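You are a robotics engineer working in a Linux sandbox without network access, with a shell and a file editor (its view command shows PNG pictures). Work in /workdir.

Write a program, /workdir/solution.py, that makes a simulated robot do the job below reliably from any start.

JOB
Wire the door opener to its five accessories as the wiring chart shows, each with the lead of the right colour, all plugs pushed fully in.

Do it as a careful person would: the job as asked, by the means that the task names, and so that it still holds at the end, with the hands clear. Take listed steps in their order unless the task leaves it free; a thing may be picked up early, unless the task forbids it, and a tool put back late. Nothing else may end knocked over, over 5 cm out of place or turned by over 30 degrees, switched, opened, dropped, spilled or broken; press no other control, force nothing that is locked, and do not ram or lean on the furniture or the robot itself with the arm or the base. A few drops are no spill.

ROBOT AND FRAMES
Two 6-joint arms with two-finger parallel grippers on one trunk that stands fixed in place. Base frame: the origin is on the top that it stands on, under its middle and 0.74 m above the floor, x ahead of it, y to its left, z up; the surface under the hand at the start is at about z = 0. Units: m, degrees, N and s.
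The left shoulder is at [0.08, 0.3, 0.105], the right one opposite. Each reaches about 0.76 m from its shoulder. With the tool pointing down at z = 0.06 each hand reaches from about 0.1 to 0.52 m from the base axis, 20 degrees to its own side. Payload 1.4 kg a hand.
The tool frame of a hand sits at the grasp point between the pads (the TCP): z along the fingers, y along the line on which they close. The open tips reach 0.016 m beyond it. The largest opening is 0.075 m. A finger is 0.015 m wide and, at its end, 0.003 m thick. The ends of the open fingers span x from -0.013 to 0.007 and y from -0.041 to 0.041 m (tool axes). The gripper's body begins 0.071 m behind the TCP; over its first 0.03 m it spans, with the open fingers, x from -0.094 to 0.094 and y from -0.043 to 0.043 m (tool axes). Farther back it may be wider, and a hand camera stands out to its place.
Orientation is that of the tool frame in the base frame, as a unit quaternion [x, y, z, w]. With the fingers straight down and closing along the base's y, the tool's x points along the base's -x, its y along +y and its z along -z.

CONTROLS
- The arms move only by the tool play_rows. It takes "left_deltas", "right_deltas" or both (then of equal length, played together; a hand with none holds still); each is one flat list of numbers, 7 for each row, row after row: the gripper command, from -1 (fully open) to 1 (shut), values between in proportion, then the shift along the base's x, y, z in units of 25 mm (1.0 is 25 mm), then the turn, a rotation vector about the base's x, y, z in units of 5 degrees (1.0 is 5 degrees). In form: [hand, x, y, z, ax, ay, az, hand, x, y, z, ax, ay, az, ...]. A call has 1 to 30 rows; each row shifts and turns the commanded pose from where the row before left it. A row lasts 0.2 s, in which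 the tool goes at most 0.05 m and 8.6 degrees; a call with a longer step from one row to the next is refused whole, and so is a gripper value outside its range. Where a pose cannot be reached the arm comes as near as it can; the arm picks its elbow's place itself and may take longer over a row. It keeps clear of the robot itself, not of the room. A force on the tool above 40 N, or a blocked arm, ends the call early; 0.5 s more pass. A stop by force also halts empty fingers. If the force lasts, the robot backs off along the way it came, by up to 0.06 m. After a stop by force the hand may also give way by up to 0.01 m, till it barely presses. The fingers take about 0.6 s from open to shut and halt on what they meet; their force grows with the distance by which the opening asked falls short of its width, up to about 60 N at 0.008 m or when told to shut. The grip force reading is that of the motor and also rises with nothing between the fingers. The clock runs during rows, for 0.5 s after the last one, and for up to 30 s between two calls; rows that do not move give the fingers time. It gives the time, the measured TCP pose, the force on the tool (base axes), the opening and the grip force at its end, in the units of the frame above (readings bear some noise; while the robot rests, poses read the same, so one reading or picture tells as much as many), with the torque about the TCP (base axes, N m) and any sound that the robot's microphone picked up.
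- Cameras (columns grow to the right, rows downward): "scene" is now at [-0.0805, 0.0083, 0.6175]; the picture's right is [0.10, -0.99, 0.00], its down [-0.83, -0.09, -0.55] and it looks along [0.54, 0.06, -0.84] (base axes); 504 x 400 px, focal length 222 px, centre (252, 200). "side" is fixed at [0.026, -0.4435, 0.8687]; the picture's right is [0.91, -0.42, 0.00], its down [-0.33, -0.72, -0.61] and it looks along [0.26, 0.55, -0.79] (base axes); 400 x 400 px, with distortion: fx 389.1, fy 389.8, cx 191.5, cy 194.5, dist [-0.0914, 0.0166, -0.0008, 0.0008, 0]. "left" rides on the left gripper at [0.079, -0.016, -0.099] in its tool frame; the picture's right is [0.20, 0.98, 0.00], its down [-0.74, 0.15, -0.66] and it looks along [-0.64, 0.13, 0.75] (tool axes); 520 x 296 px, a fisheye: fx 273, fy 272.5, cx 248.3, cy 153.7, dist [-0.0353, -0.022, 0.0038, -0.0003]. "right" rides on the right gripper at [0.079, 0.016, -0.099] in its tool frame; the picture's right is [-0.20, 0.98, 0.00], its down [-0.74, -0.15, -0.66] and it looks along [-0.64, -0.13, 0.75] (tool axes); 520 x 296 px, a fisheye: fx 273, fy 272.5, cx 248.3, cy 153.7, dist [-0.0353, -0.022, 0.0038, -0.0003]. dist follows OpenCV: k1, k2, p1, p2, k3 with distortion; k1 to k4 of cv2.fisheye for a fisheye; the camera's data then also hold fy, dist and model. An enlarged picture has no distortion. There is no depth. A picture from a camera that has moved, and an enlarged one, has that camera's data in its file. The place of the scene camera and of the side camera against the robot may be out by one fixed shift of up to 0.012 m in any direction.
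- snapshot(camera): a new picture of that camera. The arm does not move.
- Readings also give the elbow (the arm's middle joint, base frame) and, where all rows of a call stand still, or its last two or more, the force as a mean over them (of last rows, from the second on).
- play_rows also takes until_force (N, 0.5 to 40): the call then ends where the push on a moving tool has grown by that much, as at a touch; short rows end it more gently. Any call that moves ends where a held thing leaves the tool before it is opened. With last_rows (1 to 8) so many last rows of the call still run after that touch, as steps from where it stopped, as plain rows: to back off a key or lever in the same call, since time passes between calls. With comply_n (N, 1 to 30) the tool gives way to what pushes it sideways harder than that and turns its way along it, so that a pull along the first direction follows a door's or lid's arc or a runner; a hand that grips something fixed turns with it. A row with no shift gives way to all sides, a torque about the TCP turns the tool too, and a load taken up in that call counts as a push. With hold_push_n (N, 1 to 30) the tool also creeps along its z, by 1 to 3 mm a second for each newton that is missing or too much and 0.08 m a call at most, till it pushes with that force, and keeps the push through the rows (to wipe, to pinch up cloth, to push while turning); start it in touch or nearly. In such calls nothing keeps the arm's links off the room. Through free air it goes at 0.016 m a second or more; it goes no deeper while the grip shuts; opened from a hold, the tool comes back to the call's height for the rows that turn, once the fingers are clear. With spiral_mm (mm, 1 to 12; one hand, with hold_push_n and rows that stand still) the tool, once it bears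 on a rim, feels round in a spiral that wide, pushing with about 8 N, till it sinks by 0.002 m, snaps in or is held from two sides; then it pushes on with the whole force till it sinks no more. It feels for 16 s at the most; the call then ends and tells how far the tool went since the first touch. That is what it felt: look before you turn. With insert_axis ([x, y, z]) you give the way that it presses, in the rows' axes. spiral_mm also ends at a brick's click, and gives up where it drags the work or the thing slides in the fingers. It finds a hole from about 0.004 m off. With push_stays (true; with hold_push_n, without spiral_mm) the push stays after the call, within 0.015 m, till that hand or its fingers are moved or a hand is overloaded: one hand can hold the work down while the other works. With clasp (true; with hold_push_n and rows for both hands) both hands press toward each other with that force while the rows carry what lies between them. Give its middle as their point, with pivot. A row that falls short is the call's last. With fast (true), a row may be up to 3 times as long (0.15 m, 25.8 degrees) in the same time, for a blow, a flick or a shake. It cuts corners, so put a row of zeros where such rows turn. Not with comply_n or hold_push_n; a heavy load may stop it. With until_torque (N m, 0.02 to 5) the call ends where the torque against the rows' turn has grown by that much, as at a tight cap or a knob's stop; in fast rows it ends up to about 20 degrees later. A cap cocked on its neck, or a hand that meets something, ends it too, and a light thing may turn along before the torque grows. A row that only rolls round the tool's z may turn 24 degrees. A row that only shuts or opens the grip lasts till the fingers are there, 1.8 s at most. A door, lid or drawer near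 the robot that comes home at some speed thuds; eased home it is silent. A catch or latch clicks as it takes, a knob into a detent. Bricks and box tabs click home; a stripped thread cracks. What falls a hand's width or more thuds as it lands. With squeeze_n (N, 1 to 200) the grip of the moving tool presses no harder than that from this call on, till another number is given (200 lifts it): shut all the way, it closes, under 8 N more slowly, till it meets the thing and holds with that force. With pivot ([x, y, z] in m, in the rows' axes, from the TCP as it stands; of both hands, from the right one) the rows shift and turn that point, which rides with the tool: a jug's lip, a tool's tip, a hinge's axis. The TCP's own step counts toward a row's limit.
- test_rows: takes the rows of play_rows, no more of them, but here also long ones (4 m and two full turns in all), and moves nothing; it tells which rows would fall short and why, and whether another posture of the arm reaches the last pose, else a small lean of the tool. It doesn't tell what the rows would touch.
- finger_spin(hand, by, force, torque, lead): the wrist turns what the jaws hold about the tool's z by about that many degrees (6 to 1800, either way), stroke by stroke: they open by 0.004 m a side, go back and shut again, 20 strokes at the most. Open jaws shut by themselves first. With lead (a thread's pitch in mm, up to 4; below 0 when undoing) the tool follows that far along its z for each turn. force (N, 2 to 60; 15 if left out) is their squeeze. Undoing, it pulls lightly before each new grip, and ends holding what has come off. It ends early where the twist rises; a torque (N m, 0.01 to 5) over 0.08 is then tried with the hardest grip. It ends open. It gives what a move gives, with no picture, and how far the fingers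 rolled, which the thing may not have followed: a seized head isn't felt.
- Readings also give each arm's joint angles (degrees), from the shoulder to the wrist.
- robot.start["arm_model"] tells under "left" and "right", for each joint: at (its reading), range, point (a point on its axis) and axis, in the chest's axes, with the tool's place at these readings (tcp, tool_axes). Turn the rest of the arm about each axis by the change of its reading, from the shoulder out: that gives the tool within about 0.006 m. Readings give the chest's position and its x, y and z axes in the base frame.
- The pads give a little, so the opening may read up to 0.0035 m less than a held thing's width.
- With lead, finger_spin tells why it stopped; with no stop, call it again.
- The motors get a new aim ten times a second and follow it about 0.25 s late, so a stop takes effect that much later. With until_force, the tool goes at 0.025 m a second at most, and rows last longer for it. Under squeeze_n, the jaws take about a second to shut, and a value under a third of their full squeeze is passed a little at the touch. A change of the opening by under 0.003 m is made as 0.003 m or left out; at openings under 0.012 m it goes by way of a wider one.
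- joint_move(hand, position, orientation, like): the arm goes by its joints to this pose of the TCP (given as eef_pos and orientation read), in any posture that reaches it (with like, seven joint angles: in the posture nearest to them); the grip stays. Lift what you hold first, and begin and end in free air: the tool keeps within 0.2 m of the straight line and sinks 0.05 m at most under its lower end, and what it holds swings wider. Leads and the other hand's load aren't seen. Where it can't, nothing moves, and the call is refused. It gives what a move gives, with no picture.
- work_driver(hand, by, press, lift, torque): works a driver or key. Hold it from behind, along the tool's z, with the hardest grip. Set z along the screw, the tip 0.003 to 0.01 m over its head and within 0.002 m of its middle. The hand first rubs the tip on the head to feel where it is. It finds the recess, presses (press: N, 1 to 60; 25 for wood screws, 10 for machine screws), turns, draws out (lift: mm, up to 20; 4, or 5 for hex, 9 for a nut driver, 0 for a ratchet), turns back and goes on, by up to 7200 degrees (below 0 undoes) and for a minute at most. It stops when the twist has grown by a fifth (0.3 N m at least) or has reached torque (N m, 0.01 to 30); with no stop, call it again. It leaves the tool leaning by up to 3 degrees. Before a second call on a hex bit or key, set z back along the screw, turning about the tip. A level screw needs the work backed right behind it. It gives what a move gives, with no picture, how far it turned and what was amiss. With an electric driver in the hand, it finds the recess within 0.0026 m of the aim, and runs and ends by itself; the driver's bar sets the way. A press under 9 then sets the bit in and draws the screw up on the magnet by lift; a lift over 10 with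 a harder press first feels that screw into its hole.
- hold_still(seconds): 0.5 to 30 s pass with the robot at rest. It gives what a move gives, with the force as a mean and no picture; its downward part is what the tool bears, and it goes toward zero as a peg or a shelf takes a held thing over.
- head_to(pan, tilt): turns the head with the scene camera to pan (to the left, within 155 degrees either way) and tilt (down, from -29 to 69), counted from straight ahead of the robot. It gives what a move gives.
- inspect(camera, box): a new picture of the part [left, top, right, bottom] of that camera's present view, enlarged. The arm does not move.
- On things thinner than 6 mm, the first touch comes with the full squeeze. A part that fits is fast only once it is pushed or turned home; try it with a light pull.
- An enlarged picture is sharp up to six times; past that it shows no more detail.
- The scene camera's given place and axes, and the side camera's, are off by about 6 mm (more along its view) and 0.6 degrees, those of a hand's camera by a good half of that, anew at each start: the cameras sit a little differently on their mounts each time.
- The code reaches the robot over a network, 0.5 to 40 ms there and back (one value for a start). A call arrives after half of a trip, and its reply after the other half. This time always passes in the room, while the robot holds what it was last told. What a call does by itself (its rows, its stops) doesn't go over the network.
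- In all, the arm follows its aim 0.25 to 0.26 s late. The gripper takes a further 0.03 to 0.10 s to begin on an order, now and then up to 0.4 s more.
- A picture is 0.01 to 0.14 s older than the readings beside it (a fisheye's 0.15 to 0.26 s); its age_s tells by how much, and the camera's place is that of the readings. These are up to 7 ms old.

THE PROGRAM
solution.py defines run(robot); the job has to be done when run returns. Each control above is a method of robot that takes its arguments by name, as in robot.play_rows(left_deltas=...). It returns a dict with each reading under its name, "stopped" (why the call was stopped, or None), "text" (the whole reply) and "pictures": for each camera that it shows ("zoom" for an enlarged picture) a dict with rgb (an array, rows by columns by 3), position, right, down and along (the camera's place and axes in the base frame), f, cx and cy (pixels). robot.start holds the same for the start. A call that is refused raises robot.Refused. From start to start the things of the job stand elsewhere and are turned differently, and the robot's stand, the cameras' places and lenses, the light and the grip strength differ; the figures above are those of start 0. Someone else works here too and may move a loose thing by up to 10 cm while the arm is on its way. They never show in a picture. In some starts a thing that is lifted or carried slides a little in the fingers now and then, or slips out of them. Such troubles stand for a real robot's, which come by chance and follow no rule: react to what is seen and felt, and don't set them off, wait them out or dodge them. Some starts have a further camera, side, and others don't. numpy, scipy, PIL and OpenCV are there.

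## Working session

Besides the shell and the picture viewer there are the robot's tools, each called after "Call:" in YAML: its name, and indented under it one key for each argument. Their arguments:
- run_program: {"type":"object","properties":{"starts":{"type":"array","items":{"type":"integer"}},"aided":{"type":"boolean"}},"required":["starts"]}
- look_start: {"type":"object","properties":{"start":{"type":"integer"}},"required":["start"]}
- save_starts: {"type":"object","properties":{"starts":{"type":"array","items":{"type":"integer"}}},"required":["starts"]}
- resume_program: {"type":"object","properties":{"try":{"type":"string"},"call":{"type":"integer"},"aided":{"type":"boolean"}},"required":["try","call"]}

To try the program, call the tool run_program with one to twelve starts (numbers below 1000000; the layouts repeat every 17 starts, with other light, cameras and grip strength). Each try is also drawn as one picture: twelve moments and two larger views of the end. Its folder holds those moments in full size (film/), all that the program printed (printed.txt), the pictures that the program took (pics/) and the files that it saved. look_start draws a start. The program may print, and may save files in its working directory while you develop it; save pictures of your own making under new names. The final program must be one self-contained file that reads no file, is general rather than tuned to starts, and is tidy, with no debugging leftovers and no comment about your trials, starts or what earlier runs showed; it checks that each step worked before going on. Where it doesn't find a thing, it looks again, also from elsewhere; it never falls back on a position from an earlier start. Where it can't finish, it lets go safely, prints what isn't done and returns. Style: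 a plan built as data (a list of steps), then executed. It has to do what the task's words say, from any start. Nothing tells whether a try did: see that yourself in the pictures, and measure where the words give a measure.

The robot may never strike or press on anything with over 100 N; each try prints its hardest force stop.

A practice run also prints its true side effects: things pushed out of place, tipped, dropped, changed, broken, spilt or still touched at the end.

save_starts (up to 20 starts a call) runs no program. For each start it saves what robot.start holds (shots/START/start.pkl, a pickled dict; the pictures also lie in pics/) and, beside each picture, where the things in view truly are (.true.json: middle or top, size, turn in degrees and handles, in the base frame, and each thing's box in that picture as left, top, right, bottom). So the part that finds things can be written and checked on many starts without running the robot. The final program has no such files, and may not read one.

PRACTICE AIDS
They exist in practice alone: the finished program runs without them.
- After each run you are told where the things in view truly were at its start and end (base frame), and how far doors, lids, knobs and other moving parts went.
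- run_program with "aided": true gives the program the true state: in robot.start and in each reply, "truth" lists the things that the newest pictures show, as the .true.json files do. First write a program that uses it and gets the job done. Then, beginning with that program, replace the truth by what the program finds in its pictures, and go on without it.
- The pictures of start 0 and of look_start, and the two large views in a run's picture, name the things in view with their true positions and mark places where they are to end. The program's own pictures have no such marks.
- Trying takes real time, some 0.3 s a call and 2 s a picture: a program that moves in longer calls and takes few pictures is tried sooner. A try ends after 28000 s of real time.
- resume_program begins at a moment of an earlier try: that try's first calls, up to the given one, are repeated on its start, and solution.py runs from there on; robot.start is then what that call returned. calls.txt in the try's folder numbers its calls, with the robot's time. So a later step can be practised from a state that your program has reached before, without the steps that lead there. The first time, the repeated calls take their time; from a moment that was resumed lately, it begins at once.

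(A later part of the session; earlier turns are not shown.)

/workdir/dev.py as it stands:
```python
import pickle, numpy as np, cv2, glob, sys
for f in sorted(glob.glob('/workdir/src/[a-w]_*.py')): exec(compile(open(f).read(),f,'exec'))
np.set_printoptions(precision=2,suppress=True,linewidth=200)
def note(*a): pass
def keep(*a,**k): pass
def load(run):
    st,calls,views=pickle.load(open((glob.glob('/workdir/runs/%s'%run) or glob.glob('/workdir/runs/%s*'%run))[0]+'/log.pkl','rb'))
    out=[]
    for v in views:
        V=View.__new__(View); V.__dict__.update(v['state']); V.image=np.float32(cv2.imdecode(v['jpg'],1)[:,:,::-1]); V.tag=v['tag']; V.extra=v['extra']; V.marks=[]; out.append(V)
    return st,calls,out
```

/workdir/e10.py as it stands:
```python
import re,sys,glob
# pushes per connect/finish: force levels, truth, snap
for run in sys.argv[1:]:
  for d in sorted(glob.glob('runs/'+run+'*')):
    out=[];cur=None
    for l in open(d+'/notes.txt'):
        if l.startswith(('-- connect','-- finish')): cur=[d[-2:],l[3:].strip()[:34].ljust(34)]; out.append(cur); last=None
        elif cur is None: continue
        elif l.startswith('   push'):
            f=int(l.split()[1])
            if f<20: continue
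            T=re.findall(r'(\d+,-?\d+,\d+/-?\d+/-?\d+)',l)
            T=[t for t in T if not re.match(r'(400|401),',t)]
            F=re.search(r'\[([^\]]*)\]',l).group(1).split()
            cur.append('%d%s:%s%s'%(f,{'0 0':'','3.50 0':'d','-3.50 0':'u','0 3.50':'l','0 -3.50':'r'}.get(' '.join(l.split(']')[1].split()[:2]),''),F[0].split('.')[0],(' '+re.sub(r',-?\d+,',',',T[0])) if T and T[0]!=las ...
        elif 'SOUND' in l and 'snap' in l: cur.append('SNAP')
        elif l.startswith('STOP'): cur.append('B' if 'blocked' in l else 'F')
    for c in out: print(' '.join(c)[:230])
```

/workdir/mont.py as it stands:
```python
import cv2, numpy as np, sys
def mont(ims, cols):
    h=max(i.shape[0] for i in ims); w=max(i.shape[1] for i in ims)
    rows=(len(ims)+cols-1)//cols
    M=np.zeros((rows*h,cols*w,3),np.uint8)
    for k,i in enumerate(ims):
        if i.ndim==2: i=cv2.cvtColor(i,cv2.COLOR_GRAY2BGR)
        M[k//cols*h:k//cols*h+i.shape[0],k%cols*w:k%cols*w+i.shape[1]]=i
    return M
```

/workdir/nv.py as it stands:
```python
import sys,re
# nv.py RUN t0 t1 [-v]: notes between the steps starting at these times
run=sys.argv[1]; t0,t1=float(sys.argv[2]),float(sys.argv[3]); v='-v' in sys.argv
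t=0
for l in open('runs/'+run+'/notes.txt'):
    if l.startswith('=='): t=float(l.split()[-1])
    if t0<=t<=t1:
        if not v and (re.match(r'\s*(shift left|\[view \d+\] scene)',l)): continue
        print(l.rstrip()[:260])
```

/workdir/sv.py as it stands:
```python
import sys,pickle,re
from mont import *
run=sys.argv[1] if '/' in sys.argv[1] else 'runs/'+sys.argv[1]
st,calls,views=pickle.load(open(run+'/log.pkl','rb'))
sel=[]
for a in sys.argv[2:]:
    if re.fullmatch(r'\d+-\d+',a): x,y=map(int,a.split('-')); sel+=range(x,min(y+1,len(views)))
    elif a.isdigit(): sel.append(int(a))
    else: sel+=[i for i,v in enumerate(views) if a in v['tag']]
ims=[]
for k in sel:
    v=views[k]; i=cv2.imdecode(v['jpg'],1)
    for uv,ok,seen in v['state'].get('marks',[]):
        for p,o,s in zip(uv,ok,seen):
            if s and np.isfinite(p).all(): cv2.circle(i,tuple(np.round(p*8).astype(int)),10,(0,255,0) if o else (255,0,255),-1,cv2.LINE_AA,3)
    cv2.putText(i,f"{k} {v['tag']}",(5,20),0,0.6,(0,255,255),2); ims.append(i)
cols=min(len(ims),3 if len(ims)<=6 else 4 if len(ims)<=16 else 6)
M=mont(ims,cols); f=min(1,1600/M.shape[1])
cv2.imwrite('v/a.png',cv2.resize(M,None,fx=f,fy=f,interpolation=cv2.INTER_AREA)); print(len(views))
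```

```bash
cd /workdir; cat > ov.py <<'E'
import sys,glob,re
for run in sys.argv[1:]:
  for d in sorted(glob.glob('runs/'+run+'*'),key=lambda s:int(s.split('start')[1])):
    out=[];t=0
    for l in open(d+'/notes.txt'):
        w=l.split()
        if l.startswith('=='): t=int(float(w[-1]))
        elif l.startswith('-- connect'): out.append('%s>%s%s'%(w[2][0].upper(),''.join(x[0] for x in w[3:-1]),w[-1][0]))
        elif l.startswith('-- finish'): out.append('FIN')
        elif l.startswith(('-- shift','-- draw')):
            v=[[int(float(x)) for x in s.split()[:2]] for s in re.findall(r'\[([^\]]*)\]',l)]
            out.append('%s:%s%s(%d,%d>%d,%d)'%(w[1][:2],w[2][0],'l' if ' left ' in l else 'r',*v[0],*v[2]))
        elif l.startswith('   MISS'): out.append('m')
        elif l.startswith('TROUBLE'): out.append('\n   !!'+l[8:].strip()+' |')
        elif l.startswith('Traceback'): out.append('CRASH')
    print(d[5:],t,' '.join(out))
E
python3 ov.py 023; python3 e10.py 023 | grep ":" | grep -v "SNAP \(B \)\?2[15]:-[0-9]*$"
```

```text
023_start3 784 sh:pr(337,-66>200,-125) R>WBr R>p4r O>BBr O>p6r P>p5r sh:pr(217,-195>212,-187) P>Kr sh:wl(366,269>350,125) W>BRl W>p1l sh:yr(215,-64>225,25) dr:yr(320,-185>228,-167) dr:yr(322,-162>228,-163) dr:yr(265,-166>221,-164) Y>p2r dr:yr(249,76>214,48) sh:yl(179,40>312,200) 
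   !!766 the grip on the yellow plug is not clean | sh:yl(178,41>312,200) Y>BSl
023_start4 934 R>WBr R>p4r m m m sh:or(240,-351>337,-337) O>BBr O>p6r sh:pr(347,7>200,-62) sh:pl(289,121>337,25) sh:pr(211,-69>212,-162) P>p5r P>Kr sh:yl(305,135>237,75) sh:wl(344,276>337,150) W>BRl W>p1l dr:yr(314,-126>221,-111) dr:yr(312,-114>218,-115) sh:yl(240,63>200,87) dr:yr(305,-120>222,-107) Y>p2l dr:yr(227,135>202,99) sh:yl(196,85>300,237) 
   !!876 the left arm cannot carry the yellow plug there | sh:yl(196,90>300,237) 
   !!918 the left arm cannot carry the yellow plug there | dr:yr(193,98>188,54) sh:yr(183,41>187,125) sh:yl(175,138>312,237) Y>BSl
023_start5 930 O>BBr O>p6r sh:rr(279,-99>237,-100) sh:pr(329,-57>262,-162) P>p5r P>Kr sh:yl(311,65>300,50) sh:wl(292,248>337,137) W>BRl W>p1l sh:yl(301,59>312,225) Y>p2l Y>BSl dr:rr(314,-147>240,-150) R>p4r dr:rr(315,-168>248,-117) dr:rr(276,-123>245,-90) sh:rl(246,-104>225,-112) sh:rr(224,-123>225,-112) sh:rr(227,-123>225,-112) sh:rr(229,-121>225,-112) R>WBr 
   !!924 could not lay the red lead ready |
023_start6 1672 R>p4r R>WBr sh:pl(353,43>212,-50) sh:pl(293,106>325,25) sh:pr(216,-63>312,-212) P>p5r P>Kr dr:yl(351,-17>315,8) Y>p2l Y>BSl sh:wl(263,262>237,150) sh:wl(276,331>262,275) W>p1l W>BRl O>BBr sh:or(293,-270>275,-275) sh:or(289,-266>275,-275) sh:or(290,-268>275,-275) sh:or(284,-265>275,-275) sh:or(282,-266>275,-275) sh:or(285,-269>275,-275) sh:or(282,-269>275,-275) 
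   !!889 could not lay the orange lead ready | sh:or(288,-270>275,-275) sh:or(279,-268>275,-275) sh:or(281,-268>275,-275) sh:or(283,-271>275,-275) sh:or(289,-270>275,-275) sh:or(281,-270>275,-275) sh:or(280,-268>275,-275) 
   !!1097 could not lay the orange lead ready | sh:or(279,-268>275,-275) sh:or(280,-272>275,-275) sh:or(282,-271>275,-275) sh:or(283,-269>275,-275) sh:or(279,-269>275,-275) sh:or(283,-273>275,-275) sh:or(283,-268>275,-275) 
   !!1310 could not lay the orange lead ready | sh:or(285,-272>275,-275) sh:or(281,-270>275,-275) sh:or(280,-271>275,-275) sh:or(281,-272>275,-275) sh:or(286,-275>275,-275) sh:or(280,-270>275,-275) sh:or(284,-271>275,-275) 
   !!1514 could not lay the orange lead ready | sh:or(280,-271>275,-275) sh:or(288,-273>275,-275) 
   !!1556 the right arm could not make its move | sh:or(288,-273>275,-275) 
   !!1571 the right arm could not make its move | dr:or(288,-273>236,-285) sh:or(231,-287>250,-250) 
   !!1619 the right arm cannot carry the orange plug there | sh:or(224,-283>250,-250) 
   !!1655 the right arm cannot carry the orange plug there | dr:or(217,-286>189,-319) O>p6r
t3 connect red port 4 right           21:-20 396,46/0/-2 B 25:-24 397,46/0/-2 SNAP 25d:-32
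t3 connect yellow port 2 right        21:-21 396,45/-1/0 SNAP 25:-23 F
t3 connect yellow BEAM SENDER left    21:-22 396,44/-1/4 25:-26 397,44/-1/4 SNAP 25d:-31
t5 connect orange port 6 right        21:-26 396,45/0/0 25:-28 397,45/0/0 SNAP 25d:-32
t5 connect yellow port 2 left         B 21:-18 396,45/0/1 B 25:-23 SNAP 25d:-31
t5 connect yellow BEAM SENDER left    B SNAP B 21:-15 399,44/0/2
t5 connect red port 4 right           21:-22 396,45/0/0 25:-26 SNAP 25d:-32
t6 connect red WALL BUTTON right      B SNAP 21:-24 399,45/-1/1
t6 connect purple port 5 right        B 21:-17 396,44/0/2 B 25:-21 397,44/0/2 SNAP 25d:-32
t6 connect orange BACKUP BATTERY righ SNAP 21:-26 F F F
```

```bash
cd /workdir && python3 nv.py 023_start6 0 100 | grep -E "connect|touch|press|push|SOUND|STOP|tug" | cut -c1-170 | head; python3 nv.py 023_start6 680 760 | grep -vE "view|haul|error|foreign" | sed 's/^scan.*| orange/scan orange/' | cut -c1-170 | tail -32
```

```text
-- connect red port 4 right
   touch [ 2.9 -0.2 -1.3] [-0.2 -0.0 -1.0] 392,-20,45/-1/0
   SOUND ['heard: snap']
   pressed [10.1 -0.0 -0.8] 399,-20,45/-1/1
-- connect red WALL BUTTON right
   touch [ 2.4 -0.1 -3.0] [0.1 0.2 0.1] 399,-20,45/-1/1 392,-180,43/0/0
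STOP right stopped in row 5 (right hand): the arm was blocked; the commanded pose is now the measured one [ 382.4 -180.9   59.8] [ 0.6  1.3 -1.1] False
   pressed [ 5.5 -0.4 -1.1] 399,-20,45/-1/1 395,-180,45/0/0
   tug [ 0.0 -0.0  0.0  0.1 -0.0  0.0]
   SOUND ['heard: snap']
```

```bash
cd /workdir && python3 nv.py 023_start6 640 890 | grep -vE "view|haul|error|foreign|track" | sed 's/^scan.*| orange/scan orange/' | cut -c1-170 | tail -32; grep -n "sh.*orange" runs/023_start6/notes.txt | head -3;  grep -B8 -m3 -- "-- shift orange" runs/023_start6/notes.txt | grep view | tail -4
```

```text
   refused would fall short: row 25, 26, 27 (row 25: the arm would meet the robot's body; short by 0.015 m and 2.0 degree
   refused would fall short: row 25, 26, 27, 28, 29 (row 25: the arm would meet the robot's body; short by 0.012 m and 2.
   refused would fall short: row 26, 27, 28, 29 (row 26: the arm would meet the robot's body; short by 0.014 m and 2.0 de
-- shift orange [ 290.2 -268.6    7.5] right [15.0  0.0] [ 275.0 -275.0    7.5] -30.00 -0.01
jump [-0.1 -0.4  0.2 -0.0  0.2  0.2]
find 0.85 [ 0.1 -0.7 -2.6] [ 292.6 -275.0    5.6] [-4.0  2.7 14.6] 0.91
grip 14.20 [-0.3 -0.0 14.2] [  0.0 -13.6   0.0] err [ 1.0 -1.5 -0.2]
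scan orange [ 284.6 -265.1] 12
-- ends port 6 0 False
-- shift orange [ 284.6 -265.1    7.5] right [15.0  0.0] [ 275.0 -275.0    7.5] -30.00 -0.01
jump [-0.3  0.1 -0.4  0.5  0.1 -0.1]
find 0.88 [-0.1 -0.9 -2.9] [ 286.9 -271.7    5.3] [-3.3  2.6 18.7] 0.92
grip 14.20 [-0.7 -0.0 13.4] [  0.0 -13.9   0.0] err [ 1.0 -1.0  0.8]
scan orange [ 282.8 -266.3] 12
-- ends port 6 0 False
-- shift orange [ 282.8 -266.3    7.5] right [15.0  0.0] [ 275.0 -275.0    7.5] -30.00 -0.00
jump [-0.4  0.2 -0.0 -0.0  0.2 -0.2]
find 0.86 [ 0.5 -0.8 -2.7] [ 285.6 -272.8    5.6] [-4.5  2.8 17.3] 0.92
grip 14.20 [ 1.6  0.0 14.6] [  0.0 -13.0   0.0] err [-0.5  0.3 -1.0]
scan orange [ 285.5 -269.9] 12
-- ends port 6 0 False
-- shift orange [ 285.5 -269.9    7.5] right [15.0  0.0] [ 275.0 -275.0    7.5] -30.00 -0.00
jump [-0.1 -0.8  1.0 -0.5  0.3  0.4]
find 0.87 [-0.8 -1.3 -1.9] [ 287.1 -276.9    6.3] [-4.9  3.3 14.3] 0.92
grip 14.20 [-0.7  0.0 13.5] [  0.0 -14.3   0.0] err [1.0 0.8 0.7]
scan orange [ 282.8 -269.2] 12
-- ends port 6 0 False
-- shift orange [ 282.8 -269.2    7.5] right [15.0  0.0] [ 275.0 -275.0    7.5] -30.00 -0.00
jump [-0.2 -0.5 -0.1 -0.0  0.3 -0.0]
find 0.86 [ 0.7 -0.8 -2.4] [ 285.8 -275.7    5.8] [-5.0  3.1 14.8] 0.92
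grip 14.20 [ 0.7 -0.0 13.4] [  0.0 -13.9   0.0] err [-0.3 -0.6  0.3]
TROUBLE 889 could not lay the orange lead ready
632:-- shift orange [ 293.1 -270.1    7.5] right [30.0  0.0] [ 275.0 -275.0    7.5] -30.00 -0.01
662:-- shift orange [ 289.2 -266.7    7.5] right [15.0  0.0] [ 275.0 -275.0    7.5] -30.00 -0.01
696:-- shift orange [ 290.2 -268.6    7.5] right [15.0  0.0] [ 275.0 -275.0    7.5] -30.00 -0.01
  [view 175] scene
  [view 176] scene
  [view 184] scene
  [view 193] scene
```

```bash
cd /workdir && python3 sv.py 023_start6 174 175 176 184
```

```text
483
```

View /workdir/v/a.png

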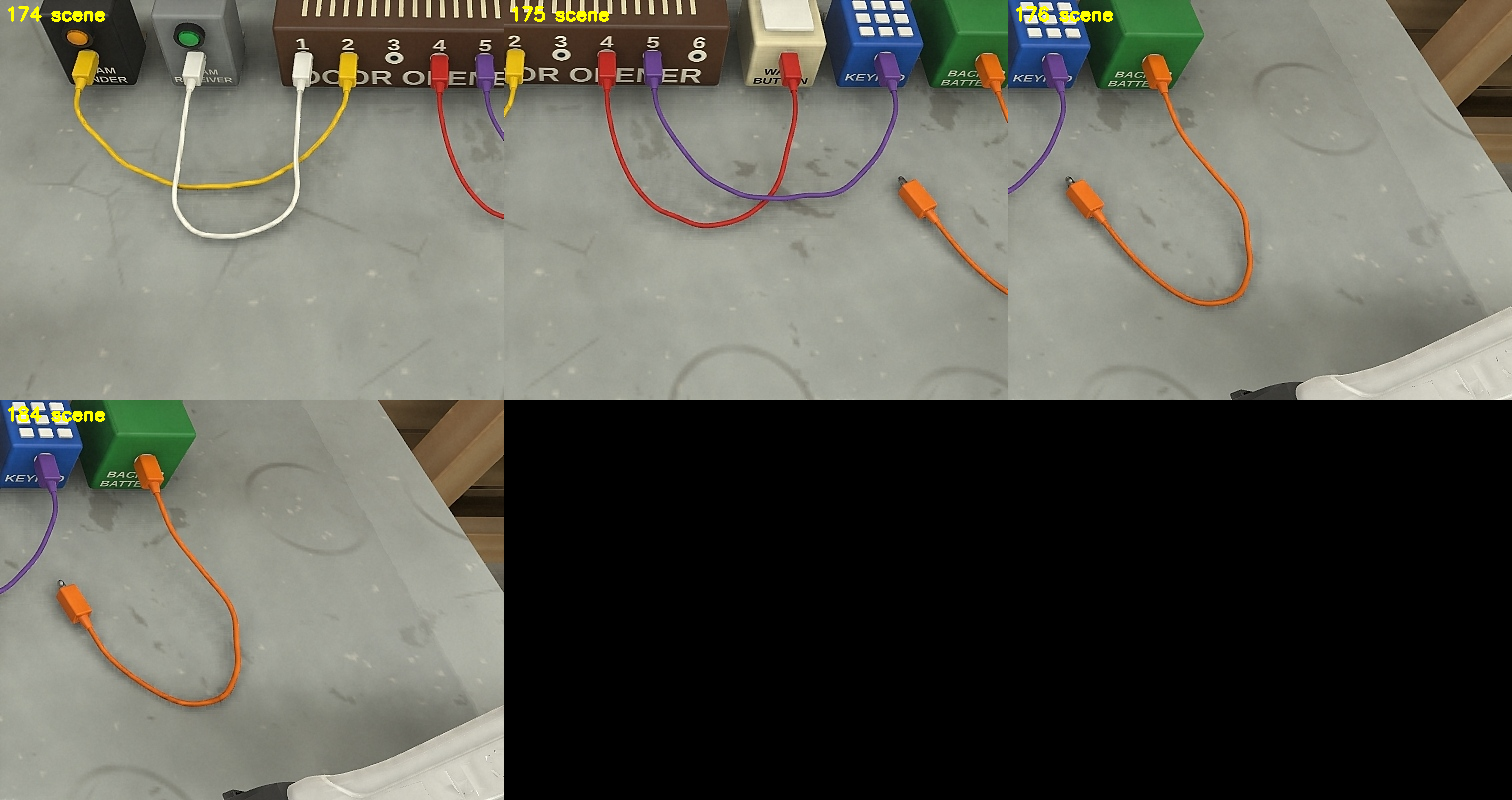

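```bash
cd /workdir && for r in 023_start4 023_start6; do grep -B22 -E "TROUBLE.*(cannot carry|could not make|not clean)" runs/$r/notes.txt | grep -vE "view|error|foreign|track|shift left" | cut -c1-150 | uniq -w 30 | head -40; done;  grep -B16 -E "TROUBLE.*(not clean)" runs/023_start3/notes.txt | grep -vE "view|foreign|shift left" | cut -c1-150; cat t12.py
```

```text
grip 14.20 [ 1.1 -0.0 14.6] [  90.0   -0.0 -155.9] err [ 1.2  0.5 -3.6]
   haul [205.6  78.0  45.5] [ 0.5 -3.0  4.0] 14.20
TROUBLE 876 the left arm cannot carry the yellow plug there
--
grip 14.00 [ 2.3 -0.0 15.4] [  85.9   -0.0 -158.2] err [ 2.0  1.2 -4.2]
   haul [202.4  80.6  47.0] [-1.8  0.4  2.5] 14.00
TROUBLE 918 the left arm cannot carry the yellow plug there
grip 14.20 [ 1.6  0.0 14.9] [  0.0 -12.9   0.0] err [-0.5  0.4 -1.2]
   haul [ 278.4 -278.9   50.5] [-1.6  0.2 -0.7] 14.20
   haul [ 275.7 -277.3   50.3] [ 1.2 -1.8  0.1] 14.20
   haul [ 275.4 -279.2   49.8] [-0.1 -0.1  0.6] 14.20
   haul [ 274.7 -278.7   22.8] [ 0.1 -0.6 -0.3] 14.20
scan ['BACKUP BATTERY', 'BEAM RECEIVER', 'BEAM SENDER', 'KEYPAD', 'WALL BUTTON', 'port 1', 'port 2', 'port 4', 'port 5'] | white | yellow | red | purp
-- ends port 6 0 False
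   refused would fall short: row 23, 24 (row 23: the arm would meet the robot's body; short by 0.006 m and 1.0 degrees; a
-- shift orange [ 288.2 -273.1    7.5] right [30.0  0.0] [ 275.0 -275.0    7.5] -30.00 -0.00
jump [-0.3  0.0 -0.9  0.9  0.3 -0.0]
find 0.93 [ 0.8 -2.2 -1.7] [ 291.4 -281.0    6.5] [-5.6  0.5  7.1] 0.94
STOP right None [ 265.1 -278.8   68.7] [3.4 1.8 3.1] True
TROUBLE 1556 the right arm could not make its move
== plug in the other end of the orange lead 1562.00
scan ['BACKUP BATTERY', 'BEAM RECEIVER', 'BEAM SENDER', 'KEYPAD', 'WALL BUTTON', 'port 1', 'port 2', 'port 4', 'port 5'] | white | yellow | red | purp
-- ends port 6 0 False
   refused would fall short: row 23, 24 (row 23: the arm would meet the robot's body; short by 0.012 m and 2.0 degrees; a
-- shift orange [ 288.2 -273.1    7.5] right [30.0  0.0] [ 275.0 -275.0    7.5] -30.00 -0.00
jump [-0.5 -0.7  1.3 -1.2 -0.1 -0.7]
find 0.93 [ 0.7 -2.3 -1.7] [ 291.2 -281.2    6.5] [-5.6  0.6  7.1] 0.94
STOP right None [ 265.4 -279.7   67.4] [3.5 1.7 3.2] True
TROUBLE 1571 the right arm could not make its move
--
scan ['BACKUP BATTERY', 'BEAM RECEIVER', 'BEAM SENDER', 'KEYPAD', 'WALL BUTTON', 'port 1', 'port 2', 'port 4', 'port 5'] | white | yellow | red | purp
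-- ends port 6 0 False
-- shift orange [ 231.1 -287.8    7.5] right [15.0  0.0] [ 250.0 -250.0    7.5] -30.00 0.02
jump [-0.3 -0.1 -0.2  0.6  0.5 -0.2]
find 0.83 [-1.2 -1.8  0.5] [ 232.2 -295.3    8.7] [-12.1  -3.6  38.0] 0.84
grip 13.90 [ 2.2  0.0 13.4] [  0.0 -10.5   0.0] err [-0.9  0.1  0.1]
   haul [ 229.3 -297.6   51.2] [-1.4  0.0 -1.3] 13.90
   refused would fall short: row 3, 4, 5, 6, 7, 8, 9, 10, 11, 12, 13 (row 3: the arm would meet the robot's body; short b
TROUBLE 1619 the right arm cannot carry the orange plug there
--
find 0.84 [ 0.4 -1.3 -2.1] [ 226.7 -290.4    6.1] [-11.9  -1.7  44.3] 0.92
grip 14.20 [ 2.7  0.0 15.1] [  0.0 -10.0   0.0] err [-0.6  1.0 -1.5]
   haul [ 221.1 -296.8   50.7] [-1.1  1.6  0.4] 14.20
   refused would fall short: row 3, 4, 5, 6, 7, 8, 9, 10, 11, 12, 13, 14 (row 3: the arm would meet the robot's body; sho
TROUBLE 1655 the right arm cannot carry the orange plug there
track [-0.0 -0.5  0.1] [ 8.4 -2.2 79.6] 0.88
   error [-3.4 -0.7 -2.0]
track [-0.2 -0.3  0.1] [ 8.4 -2.1 79.5] 0.88
   error [-3.2 -0.6 -1.9]
track [-0.2  0.0  0.2] [ 8.5 -1.9 79.6] 0.88
   error [-2.9 -0.5 -1.9]
track [ 0.0 -0.3  0.3] [ 8.7 -2.1 79.6] 0.88
   error [-2.5 -0.5 -1.9]
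STOP left stopped in row 1 (left hand): the force on the tool passed its limit at 40 N (the readings are from after the stop); the commanded pose is n
grip 17.30 [-1.3  0.0 13.0] [  67.7   -0.0 -166.8] err [-2.5 -0.5 -1.9]
TROUBLE 766 the grip on the yellow plug is not clean
from dev import *
import dev,time,json
from maps import COL
from mont import *
class R:
    def test_rows(self,**k): return {"text":""}
class REC: time=0
dev.REC=REC
ims=[]
S=520
def px(p): return (int((0.5-p[1])*S),int((0.46-p[0])*S))
def curve(p,q):
    t=np.linspace(0,1,60)[:,None]; a,b=p.centre-p.axes[:,0]*0.024,q.centre-q.axes[:,0]*0.024
    for k in np.arange(0.02,0.3,0.005):
        B=(1-t)**3*a+3*t*(1-t)**2*(a-p.axes[:,0]*k)+3*t*t*(1-t)*(b-q.axes[:,0]*k)+t**3*b
        if np.linalg.norm(np.diff(B,axis=0),axis=1).sum()>0.32: break
    return np.vstack([p.centre+p.axes[:,0]*0.014,B,q.centre+q.axes[:,0]*0.014])
for s in map(int,sys.argv[1:]):
    st,calls,V=load('01[45]_start%d'%s)
    r=R(); r.start=st; job=Job(r); b=job.bench
    tiles=[v for v in V if v.tag=='tile']
    if len(tiles)!=4: print(s,len(tiles)); 
    it=itertools.cycle(tiles); b.look=lambda p,h: next(it); b.whole=tiles[0]
    b.chart=[(1,'white','BEAM RECEIVER'),(2,'yellow','BEAM SENDER'),(4,'red','WALL BUTTON'),(5,'purple','KEYPAD'),(6,'orange','BACKUP BATTERY')]
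    b.find_sockets()
    table=np.array(list(itertools.product(np.linspace(0.2, 0.38, 20), np.linspace(0.0, 0.25, 30), [0]))); t=np.median(sample(tiles[1].image,tiles[1].project(table)),0); b.tint=t/t.mean()
    b.scan(); 0 and print(s,"standing",b.standing,"not empty",set(b.sockets)-b.empty,[round(float(max([x[0] for v in tiles if v.inside(v.project(p),20) for x in find_rings(v,p,b.axes,(-0.02,0.02),(-0.02,0.02))]+[0])),2) for p in b.sockets.values()], b.sockets["port 1"]); b.standing=set(); b.empty=set()
    im=np.full((int(0.42*S),S,3),110,np.uint8)
    for y in (0.3,-0.3,0): cv2.circle(im,px((0.08*(y!=0),y)),int(0.04*S),(60,60,60),-1)
    P={l:list(b.loose[l.colour]) for l in b.leads}
    if any(len(p)!=2 for p in P.values()): print(s,'MISSING'); continue
    for l in b.leads:
        for n in l.sockets: cv2.circle(im,px(b.sockets[n]),4,COL[l.colour],-1)
        cv2.polylines(im,[np.int32([px(q) for q in curve(*P[l])])],False,COL[l.colour],1,cv2.LINE_AA)
        for p in P[l]: cv2.line(im,px(p.centre-p.axes[:,0]*0.012),px(p.centre+p.axes[:,0]*0.012),COL[l.colour],6)
    log=[]
    def scan():
        for l in b.leads:
            b.loose[l.colour]=[p for p in P[l] if p.centre[2]<0.03]
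            m=np.ones(MAP_GRID.shape[:2],np.uint8); cv2.polylines(m,[np.int32((curve(*P[l])-MAP_CORNER)[:,:2]/MAP_PIXEL)],False,0,2)
            b.gaps[l.colour]=cv2.distanceTransform(m,cv2.DIST_L2,5)*MAP_PIXEL
    b.scan=scan; job.hands.park=lambda a: None; job.hands.recover=lambda: None
    def put(colour,plug,new):
        l=[l for l in b.leads if l.colour==colour][0]; i=[p is plug for p in P[l]].index(True); P[l][i]=new
        m=P[l][1-i]; d=distance(m.centre,new.centre)
        if d>0.25 and m.centre[2]<0.03: log.append('DRAG%d'%(d*1000))
    def move_plug(arm,colour,plug,grasp,place):
        put(colour,plug,place); log.append('(%s %s %d)'%(colour[0],arm.side[0],np.degrees(grasp.lean+grasp.turn)))
        cv2.arrowedLine(im,px(plug.centre),px(place.centre),COL[colour],2,cv2.LINE_AA,0,0.1); cv2.line(im,px(place.centre),px(place.centre+place.axes[:,0]*0.025),(0,0,0),2)
    def connect(arm,end):
        put(end.lead.colour,end.plug,Plug(b.seat(end.socket),b.axes)); job.seated.add(end.socket); b.standing.add(end.socket); job.up_to_date=False
        log.append(end.lead.colour[0].upper()+'LR'[end.side<0].lower())
    def draw(end):
        log.append('[draw %s]'%end.lead.colour); job.up_to_date=False; put(end.lead.colour,end.plug,Plug(end.plug.centre-end.plug.axes[:,0]*DRAW,end.plug.axes))
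    job.hands.move_plug=move_plug; job.connect=connect; job.draw_clear=draw
    job.up_to_date=True
    t0=time.time(); f=execute(job,job.wiring())
    print(s,' '.join(log),f,'%.0fs'%(time.time()-t0))
    cv2.putText(im,str(s)+' '+''.join(l.colour[0] for l in job.order),(3,16),0,0.55,(0,255,0),2); ims.append(im)
cv2.imwrite('v/a.png',mont(ims,3))
```

```bash
cd /workdir && cat > e13.py <<'E'
import sys,glob,re,numpy as np
for run in sys.argv[1:]:
  for d in sorted(glob.glob('runs/'+run+'*')):
    pend=None; seen=set()
    for l in open(d+'/notes.txt'):
        if l.startswith('-- shift'):
            v=[np.array(s.split(),float) for s in re.findall(r'\[([^\]]*)\]',l)]
            pend=(l.split()[2],v[0],v[2],float(l.split()[-2]),prev)
        elif l.startswith('TROUBLE'): pend=None
        elif l.startswith('scan'):
            prev=l
            if pend:
                c,src,dst,yaw,before=pend; pend=None
                P=lambda l:[(np.array(a.split(),float),int(b)) for a,b in re.findall(r'\[([^\]]*)\] (-?\d+)',[s for s in l.split('|') if s.strip().startswith(c)][0])]
                now=P(l); old=P(before)
                if not now or (c,tuple(dst)) in seen: continue
                seen.add((c,tuple(dst)))
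                i=int(np.argmin([np.linalg.norm(p-dst[:2]) for p,_ in now])); j=int(np.argmin([np.linalg.norm(p-src[:2]) for p,_ in old]))
                print(d[-8:],c[0],'side',('L' if i==0 else 'R') if len(now)==2 else '1','from',src[:2].astype(int),old[j][1],'to',dst[:2].astype(int),int(yaw),'got',(now[i][0]-dst[:2]).astype(int),now[i][1], 'mate',(now[1-i][0]-dst[:2]).astype(int) if len(now)==2 else '')
E
python3 e13.py 019 022 023
```

```text
9_start0 p side R from [361  29] 12 to [187 -37] 30 got [25  3] 0 mate [112 132]
9_start0 p side L from [300  95] 0 to [350  62] 0 got [-6  5] -12 mate [-126 -105]
9_start0 p side 1 from [187 -80] -59 to [ 262 -175] 0 got [12 -1] -24 mate 
9_start0 w side R from [237 190] -12 to [237 187] 0 got [ 7 -1] -12 mate [ 79 116]
9_start1 y side L from [261  86] 36 to [275 237] 30 got [-9  1] 48 mate [  56 -219]
9_start1 p side R from [271 -15] -59 to [ 200 -100] 0 got [6 0] -36 mate [105 134]
9_start1 p side 1 from [ 215 -152] -72 to [ 250 -200] 0 got [-3  8] -48 mate 
9_start1 y side 1 from [219  47] 96 to [262 237] 30 got [35  2] 59 mate 
9_start2 y side R from [329 126] 0 to [362  50] 0 got [-6  4] 0 mate [-25 173]
9_start2 w side R from [355 281] 36 to [362 137] 0 got [-3  2] -12 mate [-59 225]
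9_start3 p side R from [338 -67] 0 to [ 187 -125] 0 got [ 21 -17] -24 mate [ 96 116]
9_start3 w side R from [366 269] 24 to [350 125] 0 got [-5 -4] -24 mate [-19 234]
9_start3 y side R from [216 -85] 12 to [287 -37] 0 got [ 1 -8] 12 mate [-66  98]
9_start3 y side 1 from [230 104] 72 to [312 187] 0 got [ 2 14] 48 mate 
2_start0 p side R from [361  29] 12 to [187 -37] 30 got [24  0] 0 mate [112 132]
2_start0 p side 1 from [208 -88] -48 to [ 262 -175] 0 got [ 12 -13] -36 mate 
2_start0 y side R from [211 -68] -24 to [350  62] 0 got [-11  -2] 24 mate [-87  68]
2_start0 y side 1 from [213 120] 72 to [325 275] 0 got [-7  0] 24 mate 
2_start2 y side R from [329 126] 0 to [350  50] 0 got [-3  2] 0 mate [-14 173]
2_start2 w side R from [355 281] 36 to [362 137] 0 got [-3  4] -12 mate [-59 226]
2_start2 o side L from [ 339 -277] 12 to [ 312 -312] 0 got [-9 11] 0 mate [ 47 -64]
2_start2 r side 1 from [209 -82] -96 to [ 250 -112] 0 got [-25 -18] -59 mate 
2_start2 r side 1 from [ 224 -130] -59 to [ 250 -137] 0 got [19  0] -36 mate 
2_start3 p side R from [337 -67] 0 to [ 187 -125] 0 got [ 15 -20] -24 mate [ 99 119]
2_start3 p side 1 from [ 210 -195] -72 to [ 212 -200] 0 got [13 -8] -36 mate 
2_start3 w side R from [366 269] 24 to [350 125] 0 got [-12 -13] -24 mate [-22 225]
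2_start3 y side L from [ 215 -104] 72 to [225  25] 0 got [0 0] 48 mate [  96 -206]
2_start3 y side 1 from [202  37] 84 to [312 200] 30 got [-5 -5] 48 mate 
2_start4 o side R from [ 239 -351] -36 to [ 337 -337] 0 got [ 0 -4] 0 mate [-35  66]
2_start4 p side R from [346   7] -12 to [200 -62] 0 got [ 0 -6] -12 mate [ 76 162]
2_start4 p side L from [276 100] 12 to [337  25] 0 got [-3  0] -24 mate [-125  -96]
2_start4 p side R from [212 -71] -36 to [ 212 -162] 0 got [-1 -6] -24 mate [100 173]
2_start4 y side L from [283  83] 36 to [212  87] 0 got [ 10 -27] 36 mate [  85 -208]
2_start4 w side R from [344 276] 0 to [337 150] 0 got [-8 -4] -24 mate [  9 214]
2_start4 y side L from [222  60] 36 to [200  87] 0 got [ 25 -37] 24 mate [  98 -208]
3_start3 p side R from [337 -66] 0 to [ 200 -125] 0 got [ 13 -15] -24 mate [ 90 120]
3_start3 p side 1 from [ 217 -195] -72 to [ 212 -187] 0 got [10 -5] -24 mate 
3_start3 w side R from [366 269] 24 to [350 125] 0 got [-10  -7] -24 mate [-20 232]
3_start3 y side L from [215 -64] 59 to [225  25] 0 got [0 1] 48 mate [  95 -210]
3_start3 y side 1 from [178  41] 84 to [312 200] 30 got [-6 -8] 36 mate 
3_start4 o side R from [ 240 -351] -36 to [ 337 -337] 0 got [-1 -3] 0 mate [-35  66]
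3_start4 p side R from [347   7] -12 to [200 -62] 0 got [ 5 -6] -24 mate [ 89 183]
3_start4 p side L from [289 121] 12 to [337  25] 0 got [0 2] -24 mate [-126  -94]
3_start4 p side R from [211 -69] -36 to [ 212 -162] 0 got [-2 -4] -12 mate [ 44 211]
3_start4 y side L from [305 135] 48 to [237  75] 0 got [ 4 -3] 36 mate [  75 -200]
3_start4 w side R from [344 276] 0 to [337 150] 0 got [-2  3] -24 mate [ 11 217]
3_start4 y side L from [240  63] 36 to [200  87] 0 got [ 20 -10] 36 mate [ 105 -208]
3_start4 y side 1 from [183  41] 96 to [187 125] 0 got [-11  13] 59 mate 
3_start4 y side 1 from [175 138] 59 to [312 237] 0 got [-1  0] 24 mate 
3_start5 r side R from [279 -99] 24 to [ 237 -100] 0 got [8 0] 12 mate [ 0 92]
3_start5 p side R from [329 -57] 0 to [ 262 -162] 0 got [-2 -4] -24 mate [ 74 186]
3_start5 y side L from [311  65] 48 to [300  50] 0 got [2 8] 12 mate [ 64 -68]
3_start5 w side R from [292 248] 12 to [337 137] 0 got [-2  4] 0 mate [-69 202]
3_start5 y side L from [301  59] 12 to [312 225] 0 got [-5 -1] 0 mate [   2 -162]
3_start5 r side 1 from [ 246 -104] -72 to [ 225 -112] 0 got [  0 -11] -59 mate 
3_start6 p side R from [353  43] 12 to [212 -50] 0 got [  1 -11] -36 mate [ 81 156]
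3_start6 p side L from [293 106] 12 to [325  25] 0 got [-9 -3] -24 mate [-109  -88]
3_start6 p side R from [216 -63] -36 to [ 312 -212] 0 got [2 1] -24 mate [-10 237]
3_start6 w side R from [263 262] -12 to [237 150] 0 got [-7 -3] -24 mate [ 38 181]
3_start6 w side L from [276 331] 24 to [262 275] 30 got [0 1] 12 mate [ -31 -131]
3_start6 o side 1 from [ 293 -270] 24 to [ 275 -275] -30 got [14  8] 12 mate 
```

```bash
cd /workdir && python3 - <<'E'
import pickle,glob,re,numpy as np
for d in sorted(glob.glob('runs/023*')):
    st,calls,_=pickle.load(open(d+'/log.pkl','rb'))
    calls=[c for c in calls if c[0]=='play_rows']
    for (n0,k0,r0),(n,k,r) in zip(calls,calls[1:]):
        s='left' if 'left_deltas' in k else 'right'
        rows=np.array(k[s+'_deltas']).reshape(-1,7)
        if r['stopped'] and 'blocked' in r['stopped']:
            print(d[-2:],s[0],r['stopped'][11:17],'of',len(rows),'shift',np.round(rows[:,1:4].sum(0)*25),'turn',np.round(rows[:,4:].sum(0)*5),'dt %.1f'%(r['time']-r0['time']),'prevF',r0[s+'_ft_force'],'mean',r.get(s+'_mean force'),'F',r[s+'_ft_force'],'moved',np.round((np.array(r[s+'_eef_pos'])-r0[s+'_eef_pos'])*1000,1),'snap' if 'snap' in r['text'] else '')
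E
```

```text
t3 r row 5  of 5 shift [47.  2. 39.] turn [  2. -13.  -2.] dt 2.0 prevF [-4.6, -0.8, -1.7] mean [-10.15, 0.58, -2.9] F [-0.2, 0.3, -2.7] moved [ 2.4  0.  -0.9] 
t3 r row 5  of 5 shift [16. -4. 19.] turn [ 2. -5. -3.] dt 2.0 prevF [-22.3, -3.9, -3.1] mean [-24.57, -3.02, -3.23] F [-0.5, 0.9, -2.3] moved [-3.   2.5 -1.3] 
t3 r row 8  of 8 shift [120.   7.  90.] turn [  7. -31.  -7.] dt 2.7 prevF [-0.3, 0.3, 0.0] mean [-20.74, 0.67, -1.75] F [0.3, 1.1, -1.3] moved [ 5.5 -1.6  0.1] snap
t3 r row 8  of 8 shift [109.  -3. 111.] turn [ -2. -33.   0.] dt 2.6 prevF [0.2, -0.2, -1.4] mean [-19.32, -0.37, -0.33] F [0.8, 0.1, -2.4] moved [2.2 0.6 0.5] 
t3 l row 8  of 8 shift [120. -11.  89.] turn [ -8. -31.   8.] dt 2.6 prevF [0.7, -1.2, 0.6] mean [-20.25, -0.35, -0.52] F [0.9, -0.1, -3.6] moved [2.9 0.  0.2] 
t4 r row 8  of 8 shift [117.  -3.  67.] turn [  7. -28. -11.] dt 2.6 prevF [0.3, 1.1, 0.0] mean [-12.3, 7.54, 3.69] F [1.2, 1.0, -1.3] moved [ 6.4 -1.2 -0.3] snap
t4 r row 5  of 5 shift [47. -4. 40.] turn [ -2. -13.   1.] dt 2.0 prevF [-6.0, 1.1, -2.2] mean [-11.06, 0.16, -2.46] F [1.1, 0.2, -1.9] moved [ 1.9 -0.2 -0.8] 
t4 r row 8  of 8 shift [120.   2.  90.] turn [  2. -32.  -3.] dt 2.6 prevF [-1.5, -1.8, -1.2] mean [-17.06, -0.89, 2.1] F [1.0, 1.0, -3.1] moved [ 6.3 -0.9 -0.4] snap
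t4 l row 5  of 5 shift [46. -4. 38.] turn [ -2. -12.   2.] dt 2.0 prevF [-4.6, -0.8, 0.0] mean [-8.9, -0.74, -0.56] F [1.1, 0.0, -1.9] moved [ 0.5 -0.2 -0.8] 
t4 l row 8  of 8 shift [120.  -9. 101.] turn [ -7. -33.   6.] dt 2.6 prevF [0.2, -0.5, -0.1] mean [-21.1, 0.55, -0.44] F [1.1, -0.3, -3.3] moved [3.  0.5 0.5] 
t4 l row 8  of 8 shift [117.  -5.  79.] turn [ -9. -29.  12.] dt 2.6 prevF [1.1, -1.2, 0.6] mean [-14.65, -3.24, 0.32] F [-0.4, 0.2, -2.5] moved [5.6 0.2 1.2] snap
t4 l row 8  of 8 shift [118.  -1.  94.] turn [  0. -32.   1.] dt 2.6 prevF [0.1, -0.2, -0.2] mean [-18.32, 1.4, 0.31] F [-0.1, -1.1, -1.7] moved [ 2.7 -0.4  0.5] 
t5 r row 5  of 5 shift [47. -3. 43.] turn [ -2. -13.   1.] dt 2.0 prevF [-3.3, -0.5, -1.6] mean [-9.92, -0.04, -2.38] F [-0.3, 0.6, -1.5] moved [ 1.6 -0.6 -0.7] 
t5 r row 8  of 8 shift [116.  -6.  99.] turn [ -4. -32.   3.] dt 2.6 prevF [-1.8, 0.4, -1.7] mean [-23.42, 1.03, -0.85] F [-0.2, -0.8, -3.5] moved [6.  0.9 0.1] snap
t5 r row 5  of 5 shift [49.  2. 38.] turn [  1. -13.  -1.] dt 2.0 prevF [-3.6, 0.6, 0.2] mean [-10.5, 0.47, -0.62] F [-0.2, 0.1, -1.1] moved [ 1.   0.  -0.6] 
t5 l row 5  of 5 shift [43. -4. 41.] turn [ -3. -12.   3.] dt 2.0 prevF [-3.9, -0.6, 0.1] mean [-9.34, -1.15, -2.21] F [0.7, -1.2, -1.2] moved [ 0.9 -0.8 -0.2] 
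t5 l row 8  of 8 shift [114.  -9. 108.] turn [ -8. -32.   6.] dt 2.6 prevF [0.1, -1.9, -0.8] mean [-24.26, 0.36, -3.14] F [-0.3, -0.8, -3.8] moved [ 3.9 -0.1  0.5] 
t5 l row 8  of 8 shift [109.  -4.  81.] turn [ -8. -27.  10.] dt 2.6 prevF [0.3, -0.8, 0.2] mean [-18.16, 0.72, -1.89] F [-0.8, -0.2, -3.1] moved [3.3 1.5 0.5] 
t5 l row 8  of 8 shift [122.  -2. 100.] turn [-11. -32.  14.] dt 2.7 prevF [-0.8, -0.2, -3.1] mean [-23.89, 1.67, -1.82] F [1.2, -1.4, -3.5] moved [1.  0.1 0. ] 
t5 l row 5  of 5 shift [49. -0. 42.] turn [ -0. -14.   0.] dt 2.0 prevF [-6.5, -0.7, -2.0] mean [-11.06, -0.07, -2.05] F [0.3, -0.6, -2.4] moved [ 1.5 -0.5 -0.5] 
t5 l row 8  of 8 shift [117.  -0.  95.] turn [  0. -33.   1.] dt 2.6 prevF [-1.8, 0.1, -1.9] mean [-15.68, 0.93, 5.83] F [1.1, -0.1, -1.9] moved [ 3.4 -0.9  0.3] snap
t5 r row 8  of 8 shift [122.  11.  90.] turn [  7. -32.  -7.] dt 2.6 prevF [0.9, -0.7, 0.1] mean [-17.47, 0.37, 0.84] F [-1.0, 0.2, -2.0] moved [ 5.4 -0.6  0. ] snap
t6 r row 5  of 5 shift [46.  5. 38.] turn [  3. -12.  -2.] dt 2.1 prevF [-4.6, -1.0, -0.2] mean [-9.62, 0.42, -0.62] F [0.6, 1.3, -1.1] moved [ 1.6  0.2 -0.4] 
t6 r row 8  of 8 shift [112.   7.  80.] turn [  9. -27. -10.] dt 2.7 prevF [-1.6, -1.2, -0.6] mean [-17.78, 0.51, -0.81] F [-0.5, 1.5, -1.9] moved [ 3.8 -1.1  0.4] 
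t6 r row 8  of 8 shift [125.   5.  99.] turn [ 12. -32. -13.] dt 2.6 prevF [-0.5, 1.5, -1.9] mean [-21.71, 0.34, -0.91] F [0.4, 1.4, -2.8] moved [ 0.7 -0.3  0.1] 
t6 r row 5  of 5 shift [48.  2. 41.] turn [  1. -13.  -1.] dt 2.0 prevF [-4.8, -1.2, 0.2] mean [-11.2, -1.03, -1.61] F [0.7, 0.6, -2.0] moved [ 0.9  0.1 -0.4] 
t6 r row 8  of 8 shift [117.   6.  94.] turn [  3. -32.  -2.] dt 2.6 prevF [-1.8, 0.2, -0.3] mean [-21.2, -1.6, 1.39] F [0.2, 0.9, -3.1] moved [ 5.5 -0.3  0.2] snap
t6 l row 8  of 8 shift [121.  -6.  93.] turn [ -5. -33.   7.] dt 2.6 prevF [0.9, 0.7, -0.2] mean [-15.11, -2.09, -0.11] F [0.3, 1.0, -2.4] moved [3.  0.8 0.2] 
t6 r row 8  of 8 shift [117.  11.  84.] turn [  9. -29.  -9.] dt 2.7 prevF [1.7, 1.0, 1.7] mean [-16.94, 1.69, -0.05] F [-0.3, 0.0, -2.2] moved [ 5.4 -1.6  0.1] snap
```

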